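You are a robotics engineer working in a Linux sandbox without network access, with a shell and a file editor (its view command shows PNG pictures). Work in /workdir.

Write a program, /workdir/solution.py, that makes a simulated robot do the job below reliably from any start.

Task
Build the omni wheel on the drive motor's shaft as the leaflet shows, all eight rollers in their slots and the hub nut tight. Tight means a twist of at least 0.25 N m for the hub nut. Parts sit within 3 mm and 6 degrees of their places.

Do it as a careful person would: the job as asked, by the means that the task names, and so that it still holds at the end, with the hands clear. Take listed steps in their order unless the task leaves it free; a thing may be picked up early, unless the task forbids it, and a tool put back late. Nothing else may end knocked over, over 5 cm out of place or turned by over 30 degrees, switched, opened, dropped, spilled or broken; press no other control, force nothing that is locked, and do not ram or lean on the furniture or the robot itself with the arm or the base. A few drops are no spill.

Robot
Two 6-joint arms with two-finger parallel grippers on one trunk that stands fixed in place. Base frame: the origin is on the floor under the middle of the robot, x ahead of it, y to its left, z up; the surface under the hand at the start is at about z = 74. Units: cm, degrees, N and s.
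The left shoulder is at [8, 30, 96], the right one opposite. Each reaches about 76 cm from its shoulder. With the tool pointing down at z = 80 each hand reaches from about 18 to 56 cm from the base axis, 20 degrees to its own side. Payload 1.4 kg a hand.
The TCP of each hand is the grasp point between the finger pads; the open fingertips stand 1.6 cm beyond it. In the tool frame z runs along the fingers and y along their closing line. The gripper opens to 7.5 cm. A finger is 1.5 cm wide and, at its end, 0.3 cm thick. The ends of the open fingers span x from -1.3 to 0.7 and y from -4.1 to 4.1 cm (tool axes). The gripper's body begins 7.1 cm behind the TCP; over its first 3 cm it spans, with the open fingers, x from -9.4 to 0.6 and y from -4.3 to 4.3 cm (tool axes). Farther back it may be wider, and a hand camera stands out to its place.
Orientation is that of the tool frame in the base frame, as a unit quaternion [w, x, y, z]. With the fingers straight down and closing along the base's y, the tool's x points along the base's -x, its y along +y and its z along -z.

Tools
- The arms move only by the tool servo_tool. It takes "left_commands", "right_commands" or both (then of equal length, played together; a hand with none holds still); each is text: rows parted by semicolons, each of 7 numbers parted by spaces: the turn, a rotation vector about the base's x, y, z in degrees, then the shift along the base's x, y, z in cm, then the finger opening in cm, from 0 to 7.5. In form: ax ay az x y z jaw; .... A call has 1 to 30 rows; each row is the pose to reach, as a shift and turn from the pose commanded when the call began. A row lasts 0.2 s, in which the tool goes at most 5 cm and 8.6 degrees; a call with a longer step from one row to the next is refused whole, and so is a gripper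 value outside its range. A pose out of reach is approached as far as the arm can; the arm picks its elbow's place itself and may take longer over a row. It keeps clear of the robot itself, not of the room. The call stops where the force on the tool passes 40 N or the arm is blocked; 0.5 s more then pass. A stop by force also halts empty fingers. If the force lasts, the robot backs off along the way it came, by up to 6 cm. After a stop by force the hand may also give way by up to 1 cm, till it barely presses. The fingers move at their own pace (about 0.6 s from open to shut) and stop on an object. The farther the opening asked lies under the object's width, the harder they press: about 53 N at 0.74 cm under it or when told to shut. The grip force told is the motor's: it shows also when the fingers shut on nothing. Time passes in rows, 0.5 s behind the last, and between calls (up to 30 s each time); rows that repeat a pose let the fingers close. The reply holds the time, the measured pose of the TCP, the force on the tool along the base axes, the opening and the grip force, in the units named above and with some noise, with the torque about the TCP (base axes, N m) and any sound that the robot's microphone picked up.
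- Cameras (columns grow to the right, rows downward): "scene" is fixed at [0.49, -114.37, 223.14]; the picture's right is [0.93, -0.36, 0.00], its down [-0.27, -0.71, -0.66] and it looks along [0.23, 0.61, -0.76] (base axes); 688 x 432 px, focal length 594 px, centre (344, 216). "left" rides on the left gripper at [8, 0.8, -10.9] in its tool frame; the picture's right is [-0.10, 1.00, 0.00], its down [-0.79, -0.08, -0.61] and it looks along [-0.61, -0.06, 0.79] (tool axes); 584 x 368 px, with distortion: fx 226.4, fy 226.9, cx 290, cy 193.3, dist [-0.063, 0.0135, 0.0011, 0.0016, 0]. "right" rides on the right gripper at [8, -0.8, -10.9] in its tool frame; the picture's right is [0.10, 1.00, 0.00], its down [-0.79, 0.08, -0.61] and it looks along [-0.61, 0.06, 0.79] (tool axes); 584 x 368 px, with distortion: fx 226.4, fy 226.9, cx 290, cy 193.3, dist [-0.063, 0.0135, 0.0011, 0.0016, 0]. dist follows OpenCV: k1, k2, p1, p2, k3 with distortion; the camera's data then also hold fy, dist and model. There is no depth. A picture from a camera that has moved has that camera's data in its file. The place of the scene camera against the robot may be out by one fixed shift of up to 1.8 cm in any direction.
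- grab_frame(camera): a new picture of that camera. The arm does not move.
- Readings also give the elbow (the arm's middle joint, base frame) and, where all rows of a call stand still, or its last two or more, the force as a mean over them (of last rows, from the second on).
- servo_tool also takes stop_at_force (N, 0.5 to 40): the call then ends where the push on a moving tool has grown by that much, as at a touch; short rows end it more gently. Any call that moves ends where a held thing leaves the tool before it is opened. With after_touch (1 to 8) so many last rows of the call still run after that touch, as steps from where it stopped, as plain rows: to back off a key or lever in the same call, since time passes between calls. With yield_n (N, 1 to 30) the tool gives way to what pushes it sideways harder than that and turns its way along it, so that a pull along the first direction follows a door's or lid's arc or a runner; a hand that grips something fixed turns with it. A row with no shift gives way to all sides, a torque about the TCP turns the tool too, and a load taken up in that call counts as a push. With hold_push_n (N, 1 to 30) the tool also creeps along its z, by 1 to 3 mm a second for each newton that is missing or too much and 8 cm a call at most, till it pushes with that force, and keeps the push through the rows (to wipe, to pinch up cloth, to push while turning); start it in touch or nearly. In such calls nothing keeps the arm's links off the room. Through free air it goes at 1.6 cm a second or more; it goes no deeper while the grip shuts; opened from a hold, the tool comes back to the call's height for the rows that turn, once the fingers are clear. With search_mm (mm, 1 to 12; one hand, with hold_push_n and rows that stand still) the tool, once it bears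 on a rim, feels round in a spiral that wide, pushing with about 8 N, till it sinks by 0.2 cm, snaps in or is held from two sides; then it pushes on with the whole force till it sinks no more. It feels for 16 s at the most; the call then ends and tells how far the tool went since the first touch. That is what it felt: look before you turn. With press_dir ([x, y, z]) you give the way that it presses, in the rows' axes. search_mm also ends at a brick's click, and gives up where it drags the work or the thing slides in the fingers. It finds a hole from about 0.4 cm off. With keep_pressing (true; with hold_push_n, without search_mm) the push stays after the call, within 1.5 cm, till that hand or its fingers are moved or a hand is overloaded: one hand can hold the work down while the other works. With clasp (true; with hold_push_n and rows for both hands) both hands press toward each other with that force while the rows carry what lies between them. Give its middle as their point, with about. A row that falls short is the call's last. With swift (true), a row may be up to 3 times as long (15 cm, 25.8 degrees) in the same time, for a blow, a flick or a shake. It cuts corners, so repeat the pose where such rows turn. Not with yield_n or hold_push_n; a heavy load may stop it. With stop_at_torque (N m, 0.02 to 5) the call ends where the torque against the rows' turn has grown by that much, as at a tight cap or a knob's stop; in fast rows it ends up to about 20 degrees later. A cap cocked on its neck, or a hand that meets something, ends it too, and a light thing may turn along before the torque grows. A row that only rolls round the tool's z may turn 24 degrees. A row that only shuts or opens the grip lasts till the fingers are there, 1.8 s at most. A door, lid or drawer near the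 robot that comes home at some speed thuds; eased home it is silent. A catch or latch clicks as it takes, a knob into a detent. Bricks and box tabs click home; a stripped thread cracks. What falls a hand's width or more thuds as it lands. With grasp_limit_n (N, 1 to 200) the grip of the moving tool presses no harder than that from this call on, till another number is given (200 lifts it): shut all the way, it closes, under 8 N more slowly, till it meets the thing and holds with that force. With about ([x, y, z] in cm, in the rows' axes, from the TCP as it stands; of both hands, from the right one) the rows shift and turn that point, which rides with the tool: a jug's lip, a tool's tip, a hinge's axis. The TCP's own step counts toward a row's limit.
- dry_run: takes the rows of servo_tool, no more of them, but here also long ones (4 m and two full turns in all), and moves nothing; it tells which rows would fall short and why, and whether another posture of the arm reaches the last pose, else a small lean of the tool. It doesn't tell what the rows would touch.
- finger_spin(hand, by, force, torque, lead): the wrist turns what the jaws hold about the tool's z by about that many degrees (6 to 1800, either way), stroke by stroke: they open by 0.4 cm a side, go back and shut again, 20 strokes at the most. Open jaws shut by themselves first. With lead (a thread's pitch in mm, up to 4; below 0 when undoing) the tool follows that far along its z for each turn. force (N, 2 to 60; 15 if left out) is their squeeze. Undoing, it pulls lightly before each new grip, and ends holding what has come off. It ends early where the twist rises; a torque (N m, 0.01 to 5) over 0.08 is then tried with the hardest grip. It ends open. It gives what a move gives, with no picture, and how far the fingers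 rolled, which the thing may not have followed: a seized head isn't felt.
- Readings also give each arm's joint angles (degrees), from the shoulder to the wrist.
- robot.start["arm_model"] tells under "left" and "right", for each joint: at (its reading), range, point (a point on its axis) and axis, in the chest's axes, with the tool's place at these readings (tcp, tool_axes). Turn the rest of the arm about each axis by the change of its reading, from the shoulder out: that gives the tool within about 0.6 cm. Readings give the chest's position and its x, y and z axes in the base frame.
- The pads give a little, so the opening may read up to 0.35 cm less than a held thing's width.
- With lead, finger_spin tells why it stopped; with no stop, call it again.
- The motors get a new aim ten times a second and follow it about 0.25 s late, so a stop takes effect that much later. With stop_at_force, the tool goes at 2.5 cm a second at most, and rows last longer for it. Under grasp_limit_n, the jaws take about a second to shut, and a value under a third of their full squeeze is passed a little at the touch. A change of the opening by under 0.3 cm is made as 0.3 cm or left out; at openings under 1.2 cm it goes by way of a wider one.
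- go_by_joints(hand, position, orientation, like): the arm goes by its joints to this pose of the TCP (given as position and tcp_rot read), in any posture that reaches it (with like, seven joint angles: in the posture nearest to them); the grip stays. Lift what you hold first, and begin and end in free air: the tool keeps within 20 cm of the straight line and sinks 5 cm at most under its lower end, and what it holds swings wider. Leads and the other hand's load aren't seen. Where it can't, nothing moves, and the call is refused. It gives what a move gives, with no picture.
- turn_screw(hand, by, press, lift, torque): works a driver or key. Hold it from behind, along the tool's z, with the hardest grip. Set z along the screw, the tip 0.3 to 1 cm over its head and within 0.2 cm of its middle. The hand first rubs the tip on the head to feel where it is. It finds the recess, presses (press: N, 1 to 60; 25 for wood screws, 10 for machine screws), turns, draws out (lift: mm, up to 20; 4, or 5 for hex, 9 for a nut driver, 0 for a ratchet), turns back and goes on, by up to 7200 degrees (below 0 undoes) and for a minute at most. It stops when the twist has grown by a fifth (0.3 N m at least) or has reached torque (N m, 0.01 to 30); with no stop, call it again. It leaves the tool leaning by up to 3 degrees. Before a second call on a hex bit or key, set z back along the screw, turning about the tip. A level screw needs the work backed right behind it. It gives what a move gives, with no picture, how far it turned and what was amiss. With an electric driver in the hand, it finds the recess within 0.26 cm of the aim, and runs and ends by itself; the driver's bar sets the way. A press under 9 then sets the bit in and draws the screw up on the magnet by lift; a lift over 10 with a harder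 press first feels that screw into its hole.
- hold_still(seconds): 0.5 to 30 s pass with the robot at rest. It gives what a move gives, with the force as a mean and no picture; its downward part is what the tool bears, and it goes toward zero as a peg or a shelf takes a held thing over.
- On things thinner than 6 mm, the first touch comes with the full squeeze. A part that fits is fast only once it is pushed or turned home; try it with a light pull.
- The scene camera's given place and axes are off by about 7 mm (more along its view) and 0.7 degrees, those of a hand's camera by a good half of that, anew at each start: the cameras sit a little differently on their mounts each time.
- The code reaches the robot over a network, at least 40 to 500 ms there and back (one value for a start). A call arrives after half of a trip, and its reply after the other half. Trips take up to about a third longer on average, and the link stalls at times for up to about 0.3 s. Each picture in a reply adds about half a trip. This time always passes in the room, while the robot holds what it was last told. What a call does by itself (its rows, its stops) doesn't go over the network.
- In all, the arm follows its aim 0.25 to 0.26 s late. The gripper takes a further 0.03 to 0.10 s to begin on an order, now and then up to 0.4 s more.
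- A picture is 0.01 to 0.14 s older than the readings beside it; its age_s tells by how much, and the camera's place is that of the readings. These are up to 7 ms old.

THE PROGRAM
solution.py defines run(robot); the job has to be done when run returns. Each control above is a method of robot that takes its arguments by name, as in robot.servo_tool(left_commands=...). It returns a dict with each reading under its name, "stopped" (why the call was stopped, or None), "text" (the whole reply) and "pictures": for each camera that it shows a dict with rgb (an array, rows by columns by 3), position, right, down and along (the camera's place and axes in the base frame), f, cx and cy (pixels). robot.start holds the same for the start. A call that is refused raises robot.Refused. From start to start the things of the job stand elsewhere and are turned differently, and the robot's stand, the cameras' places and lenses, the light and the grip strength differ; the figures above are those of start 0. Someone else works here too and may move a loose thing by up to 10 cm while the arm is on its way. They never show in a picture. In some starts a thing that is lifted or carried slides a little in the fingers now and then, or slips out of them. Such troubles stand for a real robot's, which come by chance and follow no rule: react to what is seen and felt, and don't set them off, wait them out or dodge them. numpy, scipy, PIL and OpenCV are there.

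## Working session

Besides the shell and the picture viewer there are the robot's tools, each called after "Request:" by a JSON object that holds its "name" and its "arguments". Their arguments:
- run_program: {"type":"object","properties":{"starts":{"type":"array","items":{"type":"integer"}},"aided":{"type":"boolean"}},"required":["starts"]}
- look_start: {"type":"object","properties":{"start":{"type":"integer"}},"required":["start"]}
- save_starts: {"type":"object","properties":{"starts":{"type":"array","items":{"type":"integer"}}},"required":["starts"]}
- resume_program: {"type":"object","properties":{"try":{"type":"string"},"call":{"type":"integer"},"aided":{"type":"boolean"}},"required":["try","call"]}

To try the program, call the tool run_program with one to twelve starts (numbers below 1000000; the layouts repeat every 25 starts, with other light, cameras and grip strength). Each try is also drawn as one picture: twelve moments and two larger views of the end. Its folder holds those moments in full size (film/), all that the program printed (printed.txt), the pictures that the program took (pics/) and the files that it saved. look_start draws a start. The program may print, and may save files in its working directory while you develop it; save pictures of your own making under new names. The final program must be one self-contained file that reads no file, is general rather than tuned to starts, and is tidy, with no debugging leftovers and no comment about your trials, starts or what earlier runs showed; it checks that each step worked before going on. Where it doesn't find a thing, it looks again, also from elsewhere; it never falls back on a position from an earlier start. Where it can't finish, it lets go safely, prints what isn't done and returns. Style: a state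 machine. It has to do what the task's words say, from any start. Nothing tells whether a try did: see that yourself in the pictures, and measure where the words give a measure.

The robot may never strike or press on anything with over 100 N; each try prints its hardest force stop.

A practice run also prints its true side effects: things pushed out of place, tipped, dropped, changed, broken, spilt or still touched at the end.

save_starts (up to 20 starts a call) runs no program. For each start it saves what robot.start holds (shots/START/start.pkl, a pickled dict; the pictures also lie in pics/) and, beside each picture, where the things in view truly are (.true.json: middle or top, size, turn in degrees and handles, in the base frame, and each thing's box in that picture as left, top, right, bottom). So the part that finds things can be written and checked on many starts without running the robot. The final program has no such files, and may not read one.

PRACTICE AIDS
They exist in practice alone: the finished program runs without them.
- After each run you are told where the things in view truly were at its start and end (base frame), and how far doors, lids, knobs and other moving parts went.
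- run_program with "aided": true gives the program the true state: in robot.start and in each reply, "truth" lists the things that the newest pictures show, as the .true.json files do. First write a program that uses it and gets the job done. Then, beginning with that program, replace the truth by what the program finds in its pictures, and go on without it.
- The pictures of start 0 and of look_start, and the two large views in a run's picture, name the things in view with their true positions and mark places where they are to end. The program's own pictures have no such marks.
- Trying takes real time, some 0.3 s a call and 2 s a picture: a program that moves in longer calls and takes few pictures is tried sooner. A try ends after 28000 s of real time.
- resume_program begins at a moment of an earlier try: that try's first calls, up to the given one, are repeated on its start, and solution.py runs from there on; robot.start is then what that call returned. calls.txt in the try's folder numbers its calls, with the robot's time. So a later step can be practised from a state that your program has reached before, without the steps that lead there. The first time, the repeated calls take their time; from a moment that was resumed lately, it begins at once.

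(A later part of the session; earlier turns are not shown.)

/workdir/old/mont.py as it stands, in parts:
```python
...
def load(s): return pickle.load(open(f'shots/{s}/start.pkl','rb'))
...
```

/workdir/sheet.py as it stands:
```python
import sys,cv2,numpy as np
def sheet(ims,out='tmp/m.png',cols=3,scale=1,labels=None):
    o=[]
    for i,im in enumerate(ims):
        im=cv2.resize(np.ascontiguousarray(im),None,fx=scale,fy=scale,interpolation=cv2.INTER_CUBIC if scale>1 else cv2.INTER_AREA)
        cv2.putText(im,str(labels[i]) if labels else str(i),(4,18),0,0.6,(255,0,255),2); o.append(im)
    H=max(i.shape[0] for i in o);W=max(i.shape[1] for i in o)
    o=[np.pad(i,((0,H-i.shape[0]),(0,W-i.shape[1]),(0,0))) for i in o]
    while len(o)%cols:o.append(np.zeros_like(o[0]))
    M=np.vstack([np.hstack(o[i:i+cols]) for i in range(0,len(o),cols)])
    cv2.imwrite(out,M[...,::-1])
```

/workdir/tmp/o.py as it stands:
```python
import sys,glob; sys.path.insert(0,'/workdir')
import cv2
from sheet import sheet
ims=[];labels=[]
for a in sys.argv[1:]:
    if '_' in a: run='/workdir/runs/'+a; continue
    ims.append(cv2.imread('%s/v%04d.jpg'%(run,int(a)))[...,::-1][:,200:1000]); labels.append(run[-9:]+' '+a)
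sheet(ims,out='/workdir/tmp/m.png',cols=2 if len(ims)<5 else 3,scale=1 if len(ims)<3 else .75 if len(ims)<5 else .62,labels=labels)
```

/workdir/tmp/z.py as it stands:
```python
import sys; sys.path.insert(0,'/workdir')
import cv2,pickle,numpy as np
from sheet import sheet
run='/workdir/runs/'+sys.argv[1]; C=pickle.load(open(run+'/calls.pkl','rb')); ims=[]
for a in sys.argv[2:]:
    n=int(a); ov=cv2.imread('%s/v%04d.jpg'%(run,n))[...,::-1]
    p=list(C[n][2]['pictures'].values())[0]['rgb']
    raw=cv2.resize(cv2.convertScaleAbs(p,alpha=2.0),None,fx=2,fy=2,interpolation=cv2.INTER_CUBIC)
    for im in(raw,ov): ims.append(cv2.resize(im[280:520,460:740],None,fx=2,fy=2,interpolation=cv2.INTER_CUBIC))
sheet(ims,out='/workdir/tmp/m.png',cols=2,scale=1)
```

Request:
{"name": "run_program", "arguments": {"starts": [0,1,5,6], "aided": true}}

```text
start 0: the program ran to its end; ended at 13920 s after 4563 calls; force stops 0; side effects: ow upper was dropped, not set down; ow nut was dropped, not set down; picture: runs/037_start0/film.png
truly, at the start (base frame, cm): slotted wheel half middle [33.3, 2.2, 75.4], turned 32.0 degrees; wheel cover middle [40.1, -18.3, 74.9], turned 173.0 degrees; roller middle [53.7, 25.2, 76.1], turned -68.0 degrees; roller middle [58.0, 27.0, 76.1], turned -68.0 degrees; roller middle [62.2, 28.7, 76.1], turned -68.0 degrees; roller middle [66.5, 30.5, 76.1], turned -68.0 degrees; roller middle [41.7, -32.3, 76.1], turned -110.0 degrees; roller middle [46.0, -33.9, 76.1], turned -110.0 degrees; roller middle [50.4, -35.5, 76.1], turned -110.0 degrees; roller middle [54.7, -37.1, 76.1], turned -110.0 degrees; hub nut middle [56.4, -16.0, 74.9], turned 150.0 degrees; roller cradle middle [48.2, -34.8, 75.1], turned -110.0 degrees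; roller cradle middle [60.1, 27.9, 75.1], turned -68.0 degrees
truly, at the end (base frame, cm): slotted wheel half middle [49.5, -5.0, 83.2], turned -3.0 degrees; wheel cover middle [49.5, -5.0, 83.9], turned 177.0 degrees; roller middle [53.5, -9.5, 82.6], turned -138.0 degrees; roller middle [45.5, -0.6, 82.6], turned 42.0 degrees; roller middle [49.8, 1.0, 82.6], turned -3.0 degrees; roller middle [53.9, -1.0, 82.6], turned -48.0 degrees; roller middle [55.5, -5.3, 82.6], turned -93.0 degrees; roller middle [49.2, -11.0, 82.6], turned 177.0 degrees; roller middle [45.0, -9.0, 82.6], turned 132.0 degrees; roller middle [43.5, -4.7, 82.6], turned -93.0 degrees; hub nut middle [49.5, -5.0, 85.7], turned -179.0 degrees; roller cradle middle [48.1, -34.7, 75.1], turned -110.0 degrees
@50 Setback: the slotted half slipped out of the fingers
@71 Setback: the slotted half slipped out of the fingers
@142 Setback: the roller slipped out of the fingers
@244 Setback: the roller slipped out of the fingers
@260 Setback: the roller slipped out of the fingers
@392 Setback: the roller 3 is not in its seat
@422 Setback: the cover has moved
@441 Setback: the cover slipped out of the fingers
@462 Setback: the cover slipped out of the fingers
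@520 Setback: the hub nut slipped out of the fingers
@538 Setback: the hub nut slipped out of the fingers
@581 Setback: the nut is not in its seat
@862 Setback: the nut does not draw down
@1097 Setback: the nut does not draw down
@1323 Setback: the nut does not draw down
@1557 Setback: the nut does not draw down
@1790 Setback: the nut does not draw down
@2003 Setback: the nut does not draw down
@2213 Setback: the nut does not draw down
@2447 Setback: the nut does not draw down
@2655 Setback: the nut does not draw down
@2898 Setback: the nut does not draw down
@3140 Setback: the nut does not draw down
@3370 Setback: the nut does not draw down
@3598 Setback: the nut does not draw down
@3812 Setback: the nut does not draw down
@4054 Setback: the nut does not draw down
@4303 Setback: the nut does not draw down
@4560 Setback: the nut does not draw down
Not done: the nut is not tight
half:1/1/1 roller:11/9/9 cover:1/1/1 nut:2/2/2 real 6328 s

start 1: the program ran to its end; ended at 1625 s after 741 calls; force stops 0; side effects: none; picture: runs/037_start1/film.png
truly, at the start (base frame, cm): slotted wheel half middle [39.2, 33.7, 75.4], turned -34.0 degrees; wheel cover middle [48.4, -1.4, 74.9], turned 17.0 degrees; roller middle [37.0, 51.1, 76.1], turned -86.0 degrees; roller middle [41.6, 51.4, 76.1], turned -86.0 degrees; roller middle [46.1, 51.7, 76.1], turned -86.0 degrees; roller middle [50.7, 52.0, 76.1], turned -86.0 degrees; roller middle [46.0, -22.1, 76.1], turned -78.0 degrees; roller middle [50.5, -21.2, 76.1], turned -78.0 degrees; roller middle [55.1, -20.2, 76.1], turned -78.0 degrees; roller middle [59.6, -19.3, 76.1], turned -78.0 degrees; hub nut middle [51.2, -34.4, 74.9], turned 37.0 degrees; roller cradle middle [52.9, -20.7, 75.1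], turned -78.0 degrees; link middle [34.0, -71.0, 75.9], turned -90.0 degrees; parts board middle [39.7, -71.0, 74.8], turned -90.0 degrees; tape measure middle [83.0, -32.0, 77.3], turned -65.0 degrees
truly, at the end (base frame, cm): slotted wheel half middle [44.5, 15.0, 83.2], turned -92.0 degrees; wheel cover middle [44.5, 15.0, 83.9], turned -2.0 degrees; roller middle [44.7, 21.0, 82.6], turned 178.0 degrees; roller middle [48.9, 19.1, 82.6], turned 133.0 degrees; roller middle [50.5, 14.8, 82.6], turned 89.0 degrees; roller middle [40.4, 19.4, 82.6], turned -137.0 degrees; roller middle [48.6, 10.6, 82.6], turned -137.0 degrees; roller middle [44.3, 9.0, 82.6], turned 178.0 degrees; roller middle [38.5, 15.2, 82.6], turned -92.0 degrees; roller middle [40.1, 10.9, 82.6], turned 133.0 degrees; hub nut middle [44.5, 15.0, 85.7], turned -39.0 degrees; roller cradle middle [43.8, 51.6, 75.1], turned -86.0 degrees; link middle [34.0, -71.0, 75.9], turned -90.0 degrees; parts board middle [39.7, -71.0, 74.8], turned -90.0 degrees
@89 Setback: the roller slipped out of the fingers
@163 Setback: the roller slipped out of the fingers
@172 Setback: the roller has moved
@250 Setback: the cradle is not where it was
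@266 Setback: the roller slipped out of the fingers
@294 Setback: the roller is not where it was
@358 Setback: the roller is not where it was
@366 Setback: the roller is not where it was
@381 Setback: the roller slipped out of the fingers
@521 Setback: the hub nut slipped out of the fingers
@540 Setback: the hub nut slipped out of the fingers
@550 Setback: no hand can get at the hub nut
The wheel is built and its nut is tight.
half:1/1/1 roller:9/8/8 cover:1/1/1 nut:3/1/1 real 743 s

start 5: the program ran to its end; ended at 710 s after 366 calls; force stops 0; side effects: none; picture: runs/037_start5/film.png
truly, at the start (base frame, cm): slotted wheel half middle [52.2, 32.2, 75.4], turned 62.0 degrees; wheel cover middle [47.7, -2.1, 74.9], turned 111.0 degrees; roller middle [43.4, 47.1, 76.1], turned -67.0 degrees; roller middle [47.7, 48.9, 76.1], turned -67.0 degrees; roller middle [51.9, 50.7, 76.1], turned -67.0 degrees; roller middle [56.1, 52.5, 76.1], turned -67.0 degrees; roller middle [32.6, -24.8, 76.1], turned -89.0 degrees; roller middle [37.2, -24.7, 76.1], turned -89.0 degrees; roller middle [41.8, -24.6, 76.1], turned -89.0 degrees; roller middle [46.4, -24.5, 76.1], turned -89.0 degrees; hub nut middle [61.7, 4.7, 74.9], turned -139.0 degrees; roller cradle middle [39.6, -24.6, 75.1], turned -89.0 degrees; roller cradle middle [49.8, 49.8, 75.1], turned -67.0 degrees; link middle [39.0, -71.0, 75.9], turned -90.0 degrees; parts board middle [44.7, -71.0, 74.8], turned -90.0 degrees
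truly, at the end (base frame, cm): slotted wheel half middle [55.1, 32.9, 75.4], turned -30.0 degrees; wheel cover middle [47.7, -2.1, 74.9], turned 111.0 degrees; roller middle [43.4, 47.1, 76.1], turned -67.0 degrees; roller middle [47.7, 48.9, 76.1], turned -67.0 degrees; roller middle [51.9, 50.7, 76.1], turned -67.0 degrees; roller middle [56.1, 52.5, 76.1], turned -67.0 degrees; roller middle [32.6, -24.8, 76.1], turned -89.0 degrees; roller middle [37.2, -24.7, 76.1], turned -89.0 degrees; roller middle [41.8, -24.6, 76.1], turned -89.0 degrees; roller middle [46.4, -24.5, 76.1], turned -89.0 degrees; roller cradle middle [49.8, 49.8, 75.1], turned -67.0 degrees; link middle [39.0, -71.0, 75.9], turned -90.0 degrees; roller cradle middle [39.6, -24.6, 75.1], turned -89.0 degrees; parts board middle [44.7, -71.0, 74.8], turned -90.0 degrees
@49 Setback: the slotted half slipped out of the fingers
@69 Setback: the slotted half slipped out of the fingers
@82 Setback: the fingers missed the slotted half
@95 Setback: the fingers missed the slotted half
@109 Setback: the fingers missed the slotted half
@122 Setback: the fingers missed the slotted half
@139 Setback: the fingers missed the slotted half
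@152 Setback: the fingers missed the slotted half
@165 Setback: the fingers missed the slotted half
@178 Setback: the fingers missed the slotted half
@191 Setback: the fingers missed the slotted half
@204 Setback: the fingers missed the slotted half
@220 Setback: the fingers missed the slotted half
@239 Setback: the fingers missed the slotted half
@257 Setback: the fingers missed the slotted half
@276 Setback: the fingers missed the slotted half
@289 Setback: the fingers missed the slotted half
@302 Setback: the fingers missed the slotted half
@320 Setback: the fingers missed the slotted half
@334 Setback: the fingers missed the slotted half
@349 Setback: the fingers missed the slotted half
@362 Setback: the fingers missed the slotted half
Not done: the half is not in place; the roller 1 is not in place; the roller 2 is not in place; the roller 3 is not in place; the roller 4 is not in place; the roller 5 is not in place; the roller 6 is not in place; the roller 7 is not in place; the roller 8 is not in place; the cover is not in place; the nut is not in place; the nut is not tight
half:0/0/0 roller:0/0/0 cover:0/0/0 nut:0/0/0 real 245 s

start 6: the program ran to its end; ended at 734 s after 368 calls; force stops 0; side effects: none; picture: runs/037_start6/film.png
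truly, at the start (base frame, cm): slotted wheel half middle [30.8, 22.7, 75.4], turned -97.0 degrees; wheel cover middle [34.2, 4.1, 74.9], turned -54.0 degrees; roller middle [34.2, 48.7, 76.1], turned -103.0 degrees; roller middle [38.7, 47.7, 76.1], turned -103.0 degrees; roller middle [43.2, 46.7, 76.1], turned -103.0 degrees; roller middle [47.6, 45.7, 76.1], turned -103.0 degrees; roller middle [42.9, -27.2, 76.1], turned -77.0 degrees; roller middle [47.4, -26.2, 76.1], turned -77.0 degrees; roller middle [51.9, -25.2, 76.1], turned -77.0 degrees; roller middle [56.4, -24.2, 76.1], turned -77.0 degrees; hub nut middle [49.6, -7.4, 74.9], turned -131.0 degrees; roller cradle middle [49.7, -25.7, 75.1], turned -77.0 degrees; roller cradle middle [41.0, 47.2, 75.1], turned -103.0 degrees; parts board middle [39.7, -71.0, 74.8], turned -90.0 degrees; tape measure middle [83.0, -32.0, 77.3], turned -65.0 degrees
truly, at the end (base frame, cm): slotted wheel half middle [32.3, 1.9, 75.5], turned -21.0 degrees; wheel cover middle [38.8, 2.7, 74.9], turned -37.0 degrees; roller middle [34.2, 48.7, 76.1], turned -103.0 degrees; roller middle [42.9, -27.2, 76.1], turned -77.0 degrees; roller middle [47.4, -26.2, 76.1], turned -77.0 degrees; roller middle [51.9, -25.2, 76.1], turned -77.0 degrees; roller middle [56.4, -24.2, 76.1], turned -77.0 degrees; hub nut middle [49.6, -7.4, 74.9], turned -131.0 degrees; roller cradle middle [41.0, 47.2, 75.1], turned -103.0 degrees; link middle [34.0, -71.0, 75.9], turned -90.0 degrees; parts board middle [39.7, -71.0, 74.8], turned -90.0 degrees; roller cradle middle [49.7, -25.7, 75.1], turned -77.0 degrees
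@49 Setback: the slotted half slipped out of the fingers
@73 Setback: the fingers missed the slotted half
@89 Setback: the fingers missed the slotted half
@106 Setback: the fingers missed the slotted half
@125 Setback: the fingers missed the slotted half
@142 Setback: the fingers missed the slotted half
@163 Setback: the fingers missed the slotted half
@178 Setback: the fingers missed the slotted half
@193 Setback: the fingers missed the slotted half
@211 Setback: the fingers missed the slotted half
@230 Setback: the fingers missed the slotted half
@244 Setback: the fingers missed the slotted half
@253 Setback: the slotted half is not where it was
@270 Setback: the fingers missed the slotted half
@280 Setback: the slotted half is not where it was
@293 Setback: the fingers missed the slotted half
@309 Setback: the fingers missed the slotted half
@323 Setback: the fingers missed the slotted half
@337 Setback: the fingers missed the slotted half
@351 Setback: the fingers missed the slotted half
@364 Setback: the fingers missed the slotted half
Not done: the half is not in place; the roller 1 is not in place; the roller 2 is not in place; the roller 3 is not in place; the roller 4 is not in place; the roller 5 is not in place; the roller 6 is not in place; the roller 7 is not in place; the roller 8 is not in place; the cover is not in place; the nut is not in place; the nut is not tight
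half:0/0/0 roller:0/0/0 cover:0/0/0 nut:0/0/0 real 298 s
```

```bash
cd /workdir; for s in 0 1 5 6; do echo == $s; awk '/\*\* DROP/{print; w=1; next} w&&/FETCH/{w=2} w==2&&/truth/{print; w=0}' runs/037_start$s/dev.txt | cut -c1-120; done; python3 tmp/o.py 037_start5 72 74 78 037_start6 53 55 66
```

```text
== 0
** DROP slotted half [49.08 -6.23 93.38]
   truth [62.3, -14.6, 76.5] yaw 97.0 tilt 10
** DROP slotted half [48.36 -5.32 95.34]
   truth [49.2, -14.8, 76.5] yaw 85.0 tilt 9
** DROP roller [56.74 3.74 87.63]
   truth [57.4, 2.9, 75.3] yaw -65.0 tilt 2
** DROP roller [47.78 2.80 88.39]
   truth [48.8, 3.9, 75.3] yaw -84.0 tilt 22
** DROP roller [44.83 -7.42 88.08]
   truth [54.7, -37.1, 76.1] yaw -110.0 tilt 15
** DROP cover [39.29 -18.53 87.22]
   truth [39.9, -18.5, 74.9] yaw 174.0 tilt 0
** DROP cover [37.75 -16.33 96.29]
   truth [38.7, -16.7, 74.9] yaw 174.0 tilt 0
** DROP hub nut [51.51 -15.43 91.27]
   truth [51.2, -15.0, 74.9] yaw 126.0 tilt 0
** DROP hub nut [50.72 -15.47 98.91]
   truth [51.1, -21.7, 74.9] yaw -65.0 tilt 180
== 1
** DROP roller [52.55 45.42 86.39]
   truth [46.1, 51.7, 76.1] yaw -86.0 tilt 15
** DROP roller [44.78 34.50 85.87]
   truth [49.2, 37.8, 75.3] yaw -107.0 tilt 38
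** DROP roller [50.72 -20.06 88.30]
   truth [50.6, -21.2, 76.1] yaw -78.0 tilt 15
** DROP roller [48.56 -9.26 85.16]
   truth [51.7, -12.1, 75.3] yaw -148.0 tilt 56
** DROP hub nut [55.43 -11.35 85.69]
   truth [56.5, -9.9, 74.9] yaw 41.0 tilt 0
** DROP hub nut [49.27 7.25 88.41]
   truth [50.9, 7.9, 74.9] yaw 59.0 tilt 0
== 5
** DROP slotted half [52.33 31.75 95.05]
   truth [51.4, 32.2, 75.4] yaw 62.0 tilt 0
** DROP slotted half [50.96 18.43 95.15]
   truth [50.6, 32.9, 75.4] yaw -31.0 tilt 180
== 6
** DROP slotted half [38.66 16.21 94.33]
   truth [26.2, 4.9, 75.5] yaw -16.0 tilt 179[ WARN:0@0.006] global loadsave.cpp:275 findDecoder imread_('/workdir/runs/037_start5/v0072.jpg'): can't open/read file: check file path/integrity
Traceback (most recent call last):
  File "/workdir/tmp/o.py", line 7, in <module>
    ims.append(cv2.imread('%s/v%04d.jpg'%(run,int(a)))[...,::-1][:,200:1000]); labels.append(run[-9:]+' '+a)
               ~~~~~~~~~~~~~~~~~~~~~~~~~~~~~~~~~~~~~~~^^^^^^^^^^
TypeError: 'NoneType' object is not subscriptable
```

```bash
cd /workdir; grep -l "left the tool" runs/*/dev.txt runs/*/printed.txt 2>/dev/null; python3 - <<'E'
import pickle
C=pickle.load(open('/workdir/runs/035_start20/calls.pkl','rb'))
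for n in(334,336): print(n,C[n][2]['text'][:700]); 
print(C[336][1])
E
grep -h "fit .* \(roller\|hub nut\|cover\) " runs/035_*/dev.txt | grep x26 | head; for f in runs/03[25]_*/dev.txt; do awk -v f=$f '/^(FETCH|RELEASE|CHOOSE)/{s=0} /^(CARRY|SEAT)/{s=1} /^ job/{p=$3} s&&/fit/&&$3==p{gsub(/[][]/,""); n=NF; if($n~/^x/)n--; d=sqrt($n^2+$(n-1)^2+$(n-2)^2); r=sqrt($(n-3)^2+$(n-4)^2+$(n-5)^2); if((d>0.45||r>6)&&!(p=="slotted"&&0))print f,$0}' $f; done | cut -c1-140 | head -30
```

```text
runs/032_start2/dev.txt
runs/035_start20/dev.txt
runs/037_start0/dev.txt
334 time: 621.6
left_position: [23.94, 47.95, 99.77]
left_tcp_rot: [0.02, -0.361, 0.932, 0.013]
left_wrist_force: [-0.2, 0.0, -0.6]
left_mean force: [0.24, 0.3, 0.36]
left_torque: [0.0, -0.01, 0.01]
left_width: 3.12
left_gripper_force: 0.1
left_joint angles: [-44.3, 3.2, 0.0, 96.9, 77.2, 90.5, -2.1]
left_elbow: [8.49, 32.4, 122.39]
right_position: [44.09, -28.47, 79.19]
right_tcp_rot: [0.3, 0.149, 0.942, -0.003]
right_wrist_force: [0.6, 0.8, -1.6]
right_mean force: [0.36, 0.15, -1.59]
right_torque: [0.03, 0.01, 0.03]
right_width: 4.58
right_gripper_force: 60.5
right_joint angles: [3.4, 21.3, 0.0, 131.9, -7.5, 97.3, 19.0]
right_elbow: [17.62, -29.31, 120.61]
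right joints allow a turn about the to
336 time: 623.9
left_position: [23.95, 47.94, 99.78]
left_tcp_rot: [0.02, -0.361, 0.932, 0.013]
left_wrist_force: [-0.5, -0.8, -0.5]
left_torque: [0.04, 0.03, 0.01]
left_width: 3.12
left_gripper_force: 0.0
left_joint angles: [-44.3, 3.2, 0.0, 96.9, 77.2, 90.5, -2.1]
left_elbow: [8.49, 32.4, 122.39]
right_position: [50.01, -17.81, 85.17]
right_tcp_rot: [0.298, -0.004, 0.954, 0.043]
right_wrist_force: [-1.6, -0.1, 0.9]
right_torque: [-0.02, -0.08, -0.02]
right_width: 0.0
right_gripper_force: 45.5
right_joint angles: [15.6, 25.7, 0.0, 107.5, 11.9, 94.1, 13.9]
right_elbow: [18.99, -26.4, 119.78]
right joints allow a turn about the tool's z of: [100.0, -130.0]
chest position: [-0.01, -0.0, 96.0]
ches
{'right_commands': '-0.069 -0.062 0.608 0.027 0.231 0.047 0.000;-0.069 -0.062 0.608 -0.293 0.211 2.997 0.000;0.007 3.021 2.030 -1.031 0.699 1.085 0.000;-0.153 3.108 6.909 0.969 3.174 1.857 0.000;-0.319 3.165 11.790 2.716 5.850 2.636 0.000;-0.489 3.190 16.673 4.190 8.702 3.419 0.000;-0.662 3.183 21.557 5.372 11.701 4.200 0.000;-0.835 3.144 26.442 6.248 14.817 4.977 0.000;-1.007 3.072 31.327 6.806 18.018 5.746 0.000;-1.175 2.968 36.213 7.040 21.271 6.502 0.000;-1.337 2.831 41.098 6.944 24.543 7.242 0.000;-1.491 2.660 45.983 6.517 27.800 7.961 0.000;-1.636 2.456 50.867 5.762 31.008 8.657 0.000;-1.768 2.218 55.749 4.685 34.135 9.325 0.000;-1.886 1.946 60.630 3.296 37.148 9.961 0.000;-1.987 1.639 65.508 1.608 40.015 10.562 0.000;-2.070 1.298 70.384 -0.364 42.707 11.124 0.000;-2.130 0.923 75.256 -2.599 45.197 11.643 0.000;-2.130 0.923 75.256 -2.599 45.197 11.643 0.000;-2.130 0.923 75.256 -2.599 45.197 11.643 0.000;-2.130 0.923 75.256 -2.599 45.197 11.643 0.000'}
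   fit 102 roller q0.63 n12 e7 b0.15 [0.15 -0.01 -0.03 0.00 -0.36 -0.29] x26
   fit 292 roller q0.86 n28 e19 b-0.42 [2.29 1.13 -1.09 -0.02 0.02 0.59] x26
   fit 116 roller q0.72 n16 e8 b0.04 [0.96 0.06 0.61 0.02 0.35 0.24] x26
   fit 278 roller q0.69 n13 e5 b-0.01 [0.49 -0.16 -0.72 0.05 -0.93 -0.44] x26
   fit 206 roller q0.64 n10 e4 b-0.20 [2.67 0.13 1.04 0.01 -0.57 -0.17] x26
runs/032_start2/dev.txt    fit 191 roller q1.00 n45 e31 b0.15 -0.02 0.22 -0.27 -0.69 -1.02 0.11 x5
runs/032_start2/dev.txt    fit 277 roller q1.00 n46 e31 b0.14 0.00 0.26 1.33 -1.20 -0.34 -0.03 
runs/032_start3/dev.txt    fit 199 roller q1.00 n45 e28 b0.76 -0.10 0.06 -0.48 0.17 -0.27 0.59 
runs/032_start4/dev.txt    fit 158 roller q1.00 n43 e27 b0.07 -0.00 0.18 0.22 -0.23 -0.41 0.15 
runs/032_start8/dev.txt    fit 149 roller q0.77 n15 e9 b-0.08 5.36 -5.23 -2.10 0.08 -0.03 0.21 
runs/032_start8/dev.txt    fit 167 roller q0.93 n48 e28 b0.36 -0.03 0.30 0.03 -0.38 -1.21 0.41 x5
runs/035_start12/dev.txt    fit 102 roller q0.63 n12 e7 b0.15 0.15 -0.01 -0.03 0.00 -0.36 -0.29 x26
runs/035_start21/dev.txt    fit 321 cover q0.87 n264 e140 b0.57 -9.67 9.13 -0.22 -0.31 -0.29 -0.02 
runs/035_start22/dev.txt    fit 278 roller q0.69 n13 e5 b-0.01 0.49 -0.16 -0.72 0.05 -0.93 -0.44 x26
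runs/035_start24/dev.txt    fit 206 roller q0.64 n10 e4 b-0.20 2.67 0.13 1.04 0.01 -0.57 -0.17 x26
```

```bash
cd /workdir; grep -n -B6 -A12 "left the tool" runs/032_start2/dev.txt | cut -c1-150; grep -n -B4 -A4 "left the tool" runs/037_start0/dev.txt | cut -c1-150 | head -40;  grep -n -B12 -A12 "fit 321 cover" runs/035_start21/dev.txt | cut -c1-150;  grep -n -B6 -A8 "fit 292 roller q0.86" runs/035_start1*/dev.txt | cut -c25-170; rm -f runs/037_start0/v[1-4]*.jpg runs/037_start0/pics/[1-9]???_*; du -sh runs
```

```text
845-   truth [44.5, 15.0, 86.4] yaw -133.0 tilt 0 off[0.00 0.00 0.79]
846-   fit 481 hub nut q0.98 n45 e33 b-0.22 [0.23 -0.40 0.48 -0.01 0.03 -0.10] 
847-   fit 481 slotted half q0.87 n492 e291 b0.04 [-0.11 0.20 -0.28 -0.01 -0.01 -0.13] 
848-   => seen off[-0.26 -0.04 0.89] rot[-0.25 0.13 1.00] f[-2.5, 0.6, 3.4] w4.51 tw-0.05
849-   PRESS True
850-RELEASE @481 t=1161
851:    !! stopped 482 stopped in row 1 (left hand): the held thing left the tool; the commanded pose is now the measured one
852-   relax 482 f[-1.1, -0.6, 2.7] w0.00 tw-0.03
853-   let_go 483 f[1.5, 0.6, -0.4] w6.40 tw-0.02
854-   glide 484 f[0.5, -0.3, -1.1] w6.40 tw-0.01
855-   truth [44.5, 15.0, 86.4] yaw -133.0 tilt 0 off[0.00 0.00 0.79]
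856-   fit 485 slotted half q0.85 n457 e250 b0.04 [0.16 -0.11 0.37 0.22 0.17 0.15] 
857-   fit 485 hub nut q0.99 n50 e35 b0.22 [-0.38 -0.20 1.42 -0.11 -0.04 -0.03] 
858-   seated nut True [-0.12 -0.05 0.77]
859-CHOOSE @485 t=1168
860-REACH_NUT @485 t=1168
861-   sweep 486 f[0.3, -0.7, 1.3] w6.40 tw-0.06
862-   truth [44.5, 15.0, 86.4] yaw -133.0 tilt 0 off[0.00 0.00 0.79]
863-   fit 487 slotted half q0.86 n480 e270 b0.11 [-0.33 0.20 -0.15 -0.36 -0.33 -0.17] 
3588-STROKE @2659 t=7916
3589-   glide 2660 f[-0.3, 0.2, 0.5] w6.40 tw0.00
3590-   trim 2662 f[-3.0, -0.5, 0.2] w6.40 tw0.02
3591-   shut 2663 f[-1.5, -0.4, -1.0] w5.04 tw0.00
3592:    !! stopped 2664 stopped in row 8 (right hand): the held thing left the tool; the commanded pose is now the measured one
3593-   relax 2665 f[-1.9, -0.7, -1.2] w4.63 tw-0.02
3594-   let_go 2666 f[-0.5, -1.2, -0.9] w6.45 tw-0.01
3595-   sweep 2667 f[0.4, 0.3, 0.2] w6.45 tw-0.02
3596-   truth [49.5, -5.1, 85.7] yaw 71.0 tilt 180 off[0.01 -0.10 0.09]
548-   glide 313 f[0.4, -0.5, 0.7] w6.62 tw0.02
549-   truth [53.5, -12.8, 74.9] yaw -47.0 tilt 0
550-   fit 314 cover q0.92 n338 e278 b0.13 [0.01 0.00 0.02 -0.06 -0.09 0.00] 
551-   glide 315 f[0.3, 0.0, 0.9] w6.62 tw0.02
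552-   trim 316 f[-0.4, 0.2, 0.7] w6.62 tw0.01
553-   shut 317 f[-0.2, -0.4, 2.2] w5.08 tw0.02
554-   glide 318 f[0.1, -0.3, -1.7] w5.08 tw0.01
555-   truth [53.3, -12.8, 77.0] yaw -47.0 tilt 0
556-   fit 319 cover q0.95 n297 e217 b0.25 [0.10 0.03 0.02 0.00 -0.08 -0.02] 
557-CARRY @319 t=672
558-   sweep 320 off[-0.69 -0.16 5.96] rot[-0.35 1.32 0.79] f[-1.6, -1.1, -1.2] w5.08 tw0.00
559-   truth [48.8, -0.3, 89.8] yaw -89.0 tilt 15 off[-0.70 -0.30 5.95]
560:   fit 321 cover q0.87 n264 e140 b0.57 [-9.67 9.13 -0.22 -0.31 -0.29 -0.02] 
561-   fit 321 slotted half q0.82 n309 e157 b0.07 [-0.18 -0.30 -0.13 -0.10 -0.06 0.01] 
562-   => seen off[-0.85 -0.42 5.94] rot[-9.76 10.83 0.58] f[-1.6, -1.1, -1.2] w5.08 tw0.00
563-SEAT @321 t=678
564-   glide 322 off[-0.43 -0.30 2.41] rot[3.89 -3.43 0.03] f[1.0, 1.4, -1.0] w5.08 tw-0.03
565-   truth [49.2, -0.6, 86.3] yaw -90.0 tilt 5 off[-0.30 -0.60 2.45]
566-   fit 323 cover q0.92 n262 e178 b0.54 [0.08 -0.03 0.02 -0.04 -0.03 0.01] 
567-   fit 323 slotted half q0.78 n228 e88 b0.09 [-0.13 -0.30 0.26 -0.19 0.12 -0.07] 
568-   => seen off[-0.25 -0.45 2.49] rot[4.10 -3.16 -0.23] f[1.0, 1.4, -1.0] w5.08 tw-0.03
569-   trim 323 off[-0.25 -0.45 2.49] rot[4.10 -3.16 -0.23] f[1.0, 1.4, -1.0] w5.08 tw-0.03
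570-   truth [49.2, -0.6, 86.3] yaw -90.0 tilt 5 off[-0.30 -0.60 2.45]
571-   fit 324 cover q0.90 n266 e176 b0.58 [0.01 0.02 0.01 0.00 0.00 0.00] 
572-   fit 324 slotted half q0.79 n227 e89 b0.10 [0.03 0.07 0.05 -0.00 0.01 -0.00] 
-464-   glide 288 f[3.7, 0.8, -0.1] w3.64 tw-0.04
-465-   trim 289 f[3.5, 0.2, -0.3] w3.64 tw-0.02
-466-   shut 290 f[1.8, 0.6, 0.2] w2.45 tw0.01
-467-   glide 291 f[0.3, -0.4, -0.9] w2.45 tw-0.01
-468-   truth [60.4, -30.1, 78.1] yaw -61.0 tilt 34
-469-   fit 292 roller q0.54 n29 e6 b0.42 [-4.85 -2.86 0.16 -0.06 0.06 0.37] 
:470:   fit 292 roller q0.86 n28 e19 b-0.42 [2.29 1.13 -1.09 -0.02 0.02 0.59] x26
-471-CARRY @292 t=609
-472-   sweep 294 off[0.35 0.13 3.28] rot[-0.01 -0.69 -0.80] f[2.1, 2.6, 0.7] w2.45 tw-0.03
-473-   truth [48.5, 5.1, 85.8] yaw 90.0 tilt 40 off[-0.20 0.00 3.15]
-474-   fit 295 roller q0.96 n25 e19 b-0.31 [0.29 -0.02 0.02 0.01 0.08 -0.05] 
-475-   fit 295 slotted half q0.85 n412 e222 b0.10 [0.02 -0.37 -0.25 0.10 -0.41 0.07] 
-476-   => seen off[-0.11 0.07 3.20] rot[-0.36 -0.42 -0.52] f[2.1, 2.6, 0.7] w2.45 tw-0.03
-477-SEAT @295 t=619
-478-   glide 296 off[0.33 0.21 2.20] rot[0.92 -6.60 -0.39] f[-2.3, -1.4, 0.5] w2.45 tw-0.01
4.5G	runs
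```

```bash
cd /workdir; sed -n 795,846p runs/032_start2/dev.txt | cut -c1-130; python3 - <<'E'
import pickle
C=pickle.load(open('/workdir/runs/032_start2/calls.pkl','rb'))
for n in range(478,486):
    r=C[n][2]; print(n,C[n][0],r.get('time'),r.get('left_position'),r.get('left_width'),r.get('left_gripper_force'))
print(C[482][1])
E
python3 tmp/z.py 032_start2 481 485
```

```text
   glide 453 f[0.0, -0.6, -0.6] w4.51 tw-0.02
   truth [36.9, 7.1, 77.1] yaw -97.0 tilt 1
   fit 454 hub nut q0.98 n47 e35 b-0.20 [-2.69 0.80 -0.12 -0.01 -0.05 0.05] 
CARRY @454 t=1104
   sweep 455 off[0.04 0.06 4.35] rot[-0.23 -0.32 0.24] f[0.2, -0.1, -0.9] w4.51 tw0.03
   truth [44.9, 15.1, 89.8] yaw -135.0 tilt 1 off[0.40 0.10 4.19]
   fit 456 hub nut q0.97 n45 e34 b-0.25 [-0.39 -0.01 -0.02 -0.11 0.02 -0.02] 
   fit 456 slotted half q0.84 n491 e265 b0.04 [-0.24 0.41 -0.59 -0.24 0.03 0.03] 
   => seen off[0.12 0.02 4.31] rot[-0.38 -0.74 0.80] f[0.2, -0.1, -0.9] w4.51 tw0.03
SEAT @456 t=1108
   glide 457 off[-0.31 0.11 2.52] rot[-4.95 -5.44 -0.28] f[2.8, -1.4, -0.1] w4.51 tw0.03
   truth [44.4, 15.1, 88.1] yaw -136.0 tilt 8 off[-0.10 0.10 2.49]
   fit 458 hub nut q0.94 n45 e31 b-0.18 [-0.57 0.12 0.64 -0.00 -0.00 -0.00] 
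   fit 458 slotted half q0.85 n496 e278 b0.10 [0.30 -0.16 0.13 -0.04 0.12 0.01] 
   => seen off[-0.25 0.02 2.51] rot[-5.81 -5.20 0.27] f[2.8, -1.4, -0.1] w4.51 tw0.03
   trim 460 off[-0.03 0.14 2.53] rot[-6.33 -5.82 0.51] f[1.8, -0.7, -0.7] w4.51 tw0.02
   truth [44.7, 15.3, 88.1] yaw -136.0 tilt 8 off[0.20 0.30 2.49]
   fit 461 hub nut q1.00 n44 e35 b-0.17 [0.36 -0.10 -0.59 0.03 -0.01 -0.01] 
   fit 461 slotted half q0.85 n502 e290 b0.09 [-0.18 -0.04 0.01 -0.02 -0.07 0.01] 
   => seen off[0.03 0.18 2.51] rot[-5.81 -5.84 -0.12] f[1.8, -0.7, -0.7] w4.51 tw0.02
   dip 462 off[-0.06 0.31 1.91] rot[-5.54 -5.00 -0.28] f[-2.5, 0.2, 2.9] w4.51 tw0.01
   bear 463 off[0.68 -0.31 2.01] rot[-3.03 -4.17 -0.31] f[-2.0, 1.7, 3.9] w4.51 tw-0.06
   ENTER False
   relax 464 off[0.70 -0.32 2.07] rot[-3.06 -4.25 -0.31] f[-0.2, -1.1, 0.0] w4.51 tw-0.01
   glide 465 off[0.54 -0.26 2.61] rot[-3.09 -4.31 -0.31] f[0.4, -0.4, -0.8] w4.51 tw0.00
   glide 466 off[-0.25 -0.40 2.25] rot[4.51 -5.20 -0.48] f[-1.4, 1.2, 0.1] w4.51 tw-0.01
   truth [44.3, 14.7, 87.9] yaw -136.0 tilt 7 off[-0.20 -0.30 2.29]
   fit 467 hub nut q0.98 n46 e32 b-0.14 [-0.22 0.30 0.16 -0.04 0.00 0.01] 
   fit 467 slotted half q0.87 n475 e287 b0.04 [0.02 0.01 -0.29 0.08 -0.08 -0.04] 
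   => seen off[-0.37 -0.32 2.30] rot[4.28 -4.90 -0.03] f[-1.4, 1.2, 0.1] w4.51 tw-0.01
   glide 468 off[-0.11 -0.44 2.38] rot[4.13 -5.18 0.24] f[-2.1, 0.1, -1.2] w4.51 tw-0.05
   trim 470 off[-0.00 -0.26 2.41] rot[4.35 -5.34 0.56] f[-1.2, 1.1, -1.3] w4.51 tw0.00
   truth [44.7, 14.7, 88.0] yaw -135.0 tilt 7 off[0.20 -0.30 2.39]
   fit 471 hub nut q0.98 n45 e32 b-0.22 [0.23 0.09 -0.54 -0.04 0.00 0.03] 
   fit 471 slotted half q0.90 n473 e304 b0.01 [0.10 0.12 -0.02 -0.04 0.04 -0.00] 
   => seen off[-0.02 -0.29 2.45] rot[4.46 -5.39 0.04] f[-1.2, 1.1, -1.3] w4.51 tw0.00
   dip 472 off[-0.05 -0.21 2.05] rot[4.74 -4.89 0.09] f[-3.6, 1.3, 3.2] w4.51 tw-0.03
   bear 473 off[0.61 0.25 2.09] rot[2.70 -3.81 0.60] f[-1.0, 0.8, 2.4] w4.51 tw0.07
   ENTER False
   relax 474 off[0.65 0.23 2.17] rot[2.68 -3.85 0.60] f[-0.2, -0.2, 0.8] w4.51 tw-0.01
   glide 475 off[0.51 0.29 2.43] rot[2.79 -3.59 0.59] f[0.3, -0.3, -1.8] w4.51 tw-0.01
   glide 476 off[-0.15 -0.07 2.54] rot[-5.36 -5.63 -0.12] f[1.6, -1.1, -0.5] w4.51 tw0.05
   truth [44.6, 15.0, 88.0] yaw -135.0 tilt 8 off[0.10 0.00 2.39]
   fit 477 hub nut q0.97 n44 e32 b-0.22 [-0.15 0.21 0.30 -0.01 0.00 -0.00] 
   fit 477 slotted half q0.85 n499 e290 b0.07 [-0.16 -0.16 0.15 -0.04 -0.01 0.06] 
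   => seen off[-0.11 -0.07 2.48] rot[-5.35 -5.27 0.04] f[1.6, -1.1, -0.5] w4.51 tw0.05
   dip 478 off[-0.37 0.03 1.18] rot[-4.84 -3.84 -0.18] f[-0.2, -0.5, 0.2] w4.51 tw0.03
   bear 479 off[-0.23 -0.03 0.98] rot[-2.47 -1.50 -0.18] f[-2.2, 1.2, -1.8] w4.51 tw-0.02
   ENTER True
   bear 480 off[-0.25 -0.07 0.86] rot[-0.59 0.74 0.24] f[-2.5, 0.6, 3.4] w4.51 tw-0.05
   truth [44.5, 15.0, 86.4] yaw -133.0 tilt 0 off[0.00 0.00 0.79]
   fit 481 hub nut q0.98 n45 e33 b-0.22 [0.23 -0.40 0.48 -0.01 0.03 -0.10] 
478 servo_tool 1154.5 [43.72, 15.28, 89.08] 4.51 58.1
479 servo_tool 1158.9 [43.82, 14.96, 88.89] 4.51 57.9
480 servo_tool 1161.3 [43.92, 14.83, 88.79] 4.51 56.9
481 grab_frame None None None None
482 servo_tool 1163.0 [44.33, 13.84, 88.93] 0.0 41.6
483 servo_tool 1165.1 [44.33, 13.74, 89.01] 6.4 0.0
484 servo_tool 1167.7 [44.34, 13.79, 91.63] 6.4 0.0
485 grab_frame None None None None
{'left_commands': '-0.834 -0.803 -0.048 0.232 -0.073 0.506 0.000;-1.661 -1.613 -0.104 0.458 -0.141 1.019 0.000;-2.479 -2.429 -0.170 0.679 -0.205 1.539 0.000;-2.479 -2.429 -0.170 0.679 -0.205 1.539 0.000'}
```

View /workdir/tmp/m.png

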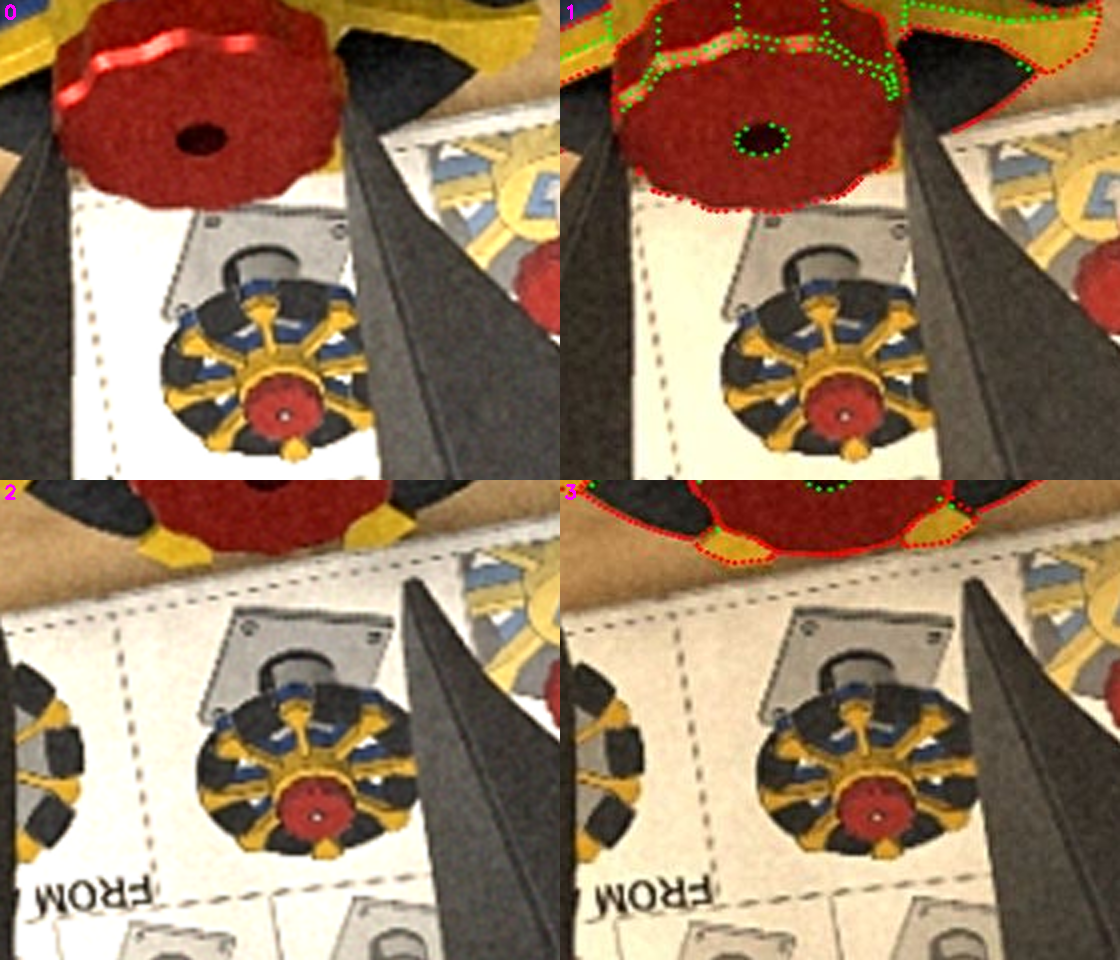

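```bash
cd /workdir; cat tmp/bias.py | head -30; cat dbg.py | head -40; ls runs/037_start0/s0*carry.pkl runs/037_start5/s0*  runs/037_start6/s0* | xargs -n1 basename | tr '\n' ' ' | cut -c1-1500; grep -n -A22 "DROP hub nut .50.72" runs/037_start0/dev.txt | cut -c1-120
```

```text
import sys,glob,os; sys.path.insert(0,'/workdir'); os.chdir('/workdir/tmp')
from dbg import *
def restore(path):
    class U(pickle.Unpickler):
        def persistent_load(s,k): return [h for sh,h in HANDLING.items() if sh.name==k[1]][0] if isinstance(k,tuple) else getattr(omni,k)
    b=Builder.__new__(Builder); vars(b).update(U(open(path,'rb')).load()); return b
def cases(runs,kind='seat',shape='roller'):
    for run in runs:
        C=pickle.load(open(run+'/calls.pkl','rb'))
        for p in sorted(glob.glob(run+'/s*_%s.pkl'%kind)):
            b=restore(p); n=int(os.path.basename(p)[1:5])
            if not b.job or b.job.part.shape.name!=shape: continue
            arm=b.job.arm
            while True:
                n+=1
                if C[n][0]=='servo_tool': arm.take_readings(C[n][2])
                else: break
            class G:
                def grab_frame(camera,out=C[n][2]): return out
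            arm.robot=G
            T=C[n][2].get('truth'); T=T['things'] if isinstance(T,dict) else T
            yield run[-10:],n,b,arm,T
def true_off(b,T):
    part=b.job.part; bench=b.bench
    H=[t for t in T if t['name']=='slotted wheel half'][0]
    P=sorted([t for t in T if t['name']=='roller'],key=lambda t:norm(t['centre']-part.place))[0]
    h=heading(bench.mounted['half'].pose)
    S=shift(*H['centre'])@shift(0,0,-1.4)@rot(2,h+wrap(H['yaw']-h,90))@SEATS[b.job.seat][1]
    return carry(inv(S),P['centre']),P
if __name__=='__main__':
from omni import *
import omni,pickle,json,time
from sheet import sheet
np.set_printoptions(precision=2,suppress=True,linewidth=200)
def draw(view,fits=(),scale=2,alpha=1.3):
    im=cv2.resize(cv2.convertScaleAbs(view.rgb,alpha=alpha),None,fx=scale,fy=scale,interpolation=cv2.INTER_CUBIC)
    for f in fits:
        if not hasattr(f,'points') or len(f.points)<8: continue
        for u,s in zip(view.project(carry(f.pose,f.points)),f.signed):
            cv2.circle(im,tuple(int(round(x*8)) for x in (u+.5)*scale-.5),6,(255,0,0) if s else (0,255,0),-1,cv2.LINE_AA,3)
    return im
def truth(s):
    tr={}
    for c in('scene','left','right'):
        for t in json.load(open(f'/workdir/shots/{s%25}/pics/000_{c}.true.json'))['things']: tr[(t['name'],round(t['centre'][0]),round(t['centre'][1]))]=t
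    return list(tr.values())
class Replay:
    """feeds logged replies back"""
        s.C=pickle.load(open(path,'rb')); s.start=s.C[0][2]; s.n=0; s.Refused=RuntimeError
    def __getattr__(s,name):
        def call(**kw):
            s.n+=1
            while s.C[s.n][0]!=name: s.n+=1
            return s.C[s.n][2]
        return call
def logged_views(path,upto=41):
    """survey views of a run, calibrated"""
    C=pickle.load(open(path,'rb'))
    class R: start=C[0][2]
    b=Builder(R); views=[]; last=None
    for n,(name,kw,out) in enumerate(C[:upto+1]):
        if name=='servo_tool': last=out
        if name=='grab_frame':
            a=b.arms[kw['camera']=='right']; a.take_readings(last)
            class G:
                def grab_frame(camera): return out
            a.robot=G; views.append(a.snap()); views[-1].n=n
            if len(views) in(4,8): a.calibrate_camera(views[-4:])
    return b,views
s0049_carry.pkl s0070_carry.pkl s0086_carry.pkl s0114_carry.pkl s0141_carry.pkl s0160_carry.pkl s0190_carry.pkl s0217_carry.pkl s0243_carry.pkl s0259_carry.pkl s0276_carry.pkl s0299_carry.pkl s0326_carry.pkl s0354_carry.pkl s0402_carry.pkl s0440_carry.pkl s0461_carry.pkl s0482_carry.pkl s0519_carry.pkl s0537_carry.pkl s0554_carry.pkl s0596_carry.pkl s0040_choose.pkl s0048_carry.pkl s0049_recover.pkl s0052_choose.pkl s0056_choose.pkl s0068_carry.pkl s0069_recover.pkl s0072_choose.pkl s0076_choose.pkl s0082_recover.pkl s0085_choose.pkl s0089_choose.pkl s0095_recover.pkl s0098_choose.pkl s0102_choose.pkl s0109_recover.pkl s0112_choose.pkl s0116_choose.pkl s0122_recover.pkl s0125_choose.pkl s0129_choose.pkl s0139_recover.pkl s0142_choose.pkl s0146_choose.pkl s0152_recover.pkl s0155_choose.pkl s0159_choose.pkl s0165_recover.pkl s0168_choose.pkl s0172_choose.pkl s0178_recover.pkl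 s0181_choose.pkl s0185_choose.pkl s0191_recover.pkl s0194_choose.pkl s0198_choose.pkl s0204_recover.pkl s0207_choose.pkl s0211_choose.pkl s0220_recover.pkl s0223_choose.pkl s0227_choose.pkl s0239_recover.pkl s0242_choose.pkl s0246_choose.pkl s0257_recover.pkl s0260_choose.pkl s0264_choose.pkl s0276_recover.pkl s0279_choose.pkl s0283_choose.pkl s0289_recover.pkl s0292_choose.pkl s0296_choose.pkl s0302_recover.pkl s0305_choose.pkl s0309_choose.pkl s0320_recover.pkl s0323_choose.pkl s0327_choose.pkl s0334_recover.pkl s0337_choose.pkl s0341_choose.pkl s0349_recover.pkl s0352_choose.pkl s0356_choose.pkl s0362_r
957:** DROP hub nut [50.72 -15.47 98.91]
958-    !! 538 heard: thud
959-** SETBACK 538 the hub nut slipped out of the fingers
960-RECOVER @538 t=1130
961-   relax 539 f[2.0, 0.4, 1.4] w0.00 tw0.01
962-   let_go 540 f[-1.1, 0.2, -1.1] w0.81 tw0.00
963-   glide 541 f[2.2, 0.1, 1.0] w0.81 tw0.00
964-CHOOSE @541 t=1135
965-SEARCH @541 t=1135
966-   sweep 542 f[-0.7, -0.3, 0.6] w0.81 tw0.00
967-   fit 543 hub nut q1.00 n37 e26 b-0.40 [7.35 -3.19 -68.71 0.29 -8.42 -23.06] x3
968-   sweep 544 f[-0.3, 0.7, -0.1] w0.81 tw-0.04
969-   fit 545 hub nut q1.00 n50 e33 b-0.34 [0.07 -0.49 0.28 -0.23 -0.25 -0.09] 
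970-CHOOSE @545 t=1142
971- job right hub nut [50.14 -22.53 73.75] -> nut cost 0.1 lean 15 roll 0
972-FETCH @545 t=1142
973-   sweep 546 f[0.8, 0.0, 0.9] w6.37 tw-0.02
974-   truth [51.1, -21.7, 74.9] yaw -65.0 tilt 180
975-   fit 547 hub nut q1.00 n61 e41 b-0.56 [-0.10 -0.03 0.63 -0.20 -0.08 0.09] 
976-   glide 548 f[0.6, -0.8, 0.0] w6.37 tw0.00
977-   truth [51.1, -21.7, 74.9] yaw -65.0 tilt 180
978-   fit 549 hub nut q1.00 n56 e35 b-0.59 [0.10 -0.16 -0.28 -0.08 0.00 -0.00] 
979-   glide 550 f[0.1, 0.2, 0.1] w6.37 tw-0.01
```

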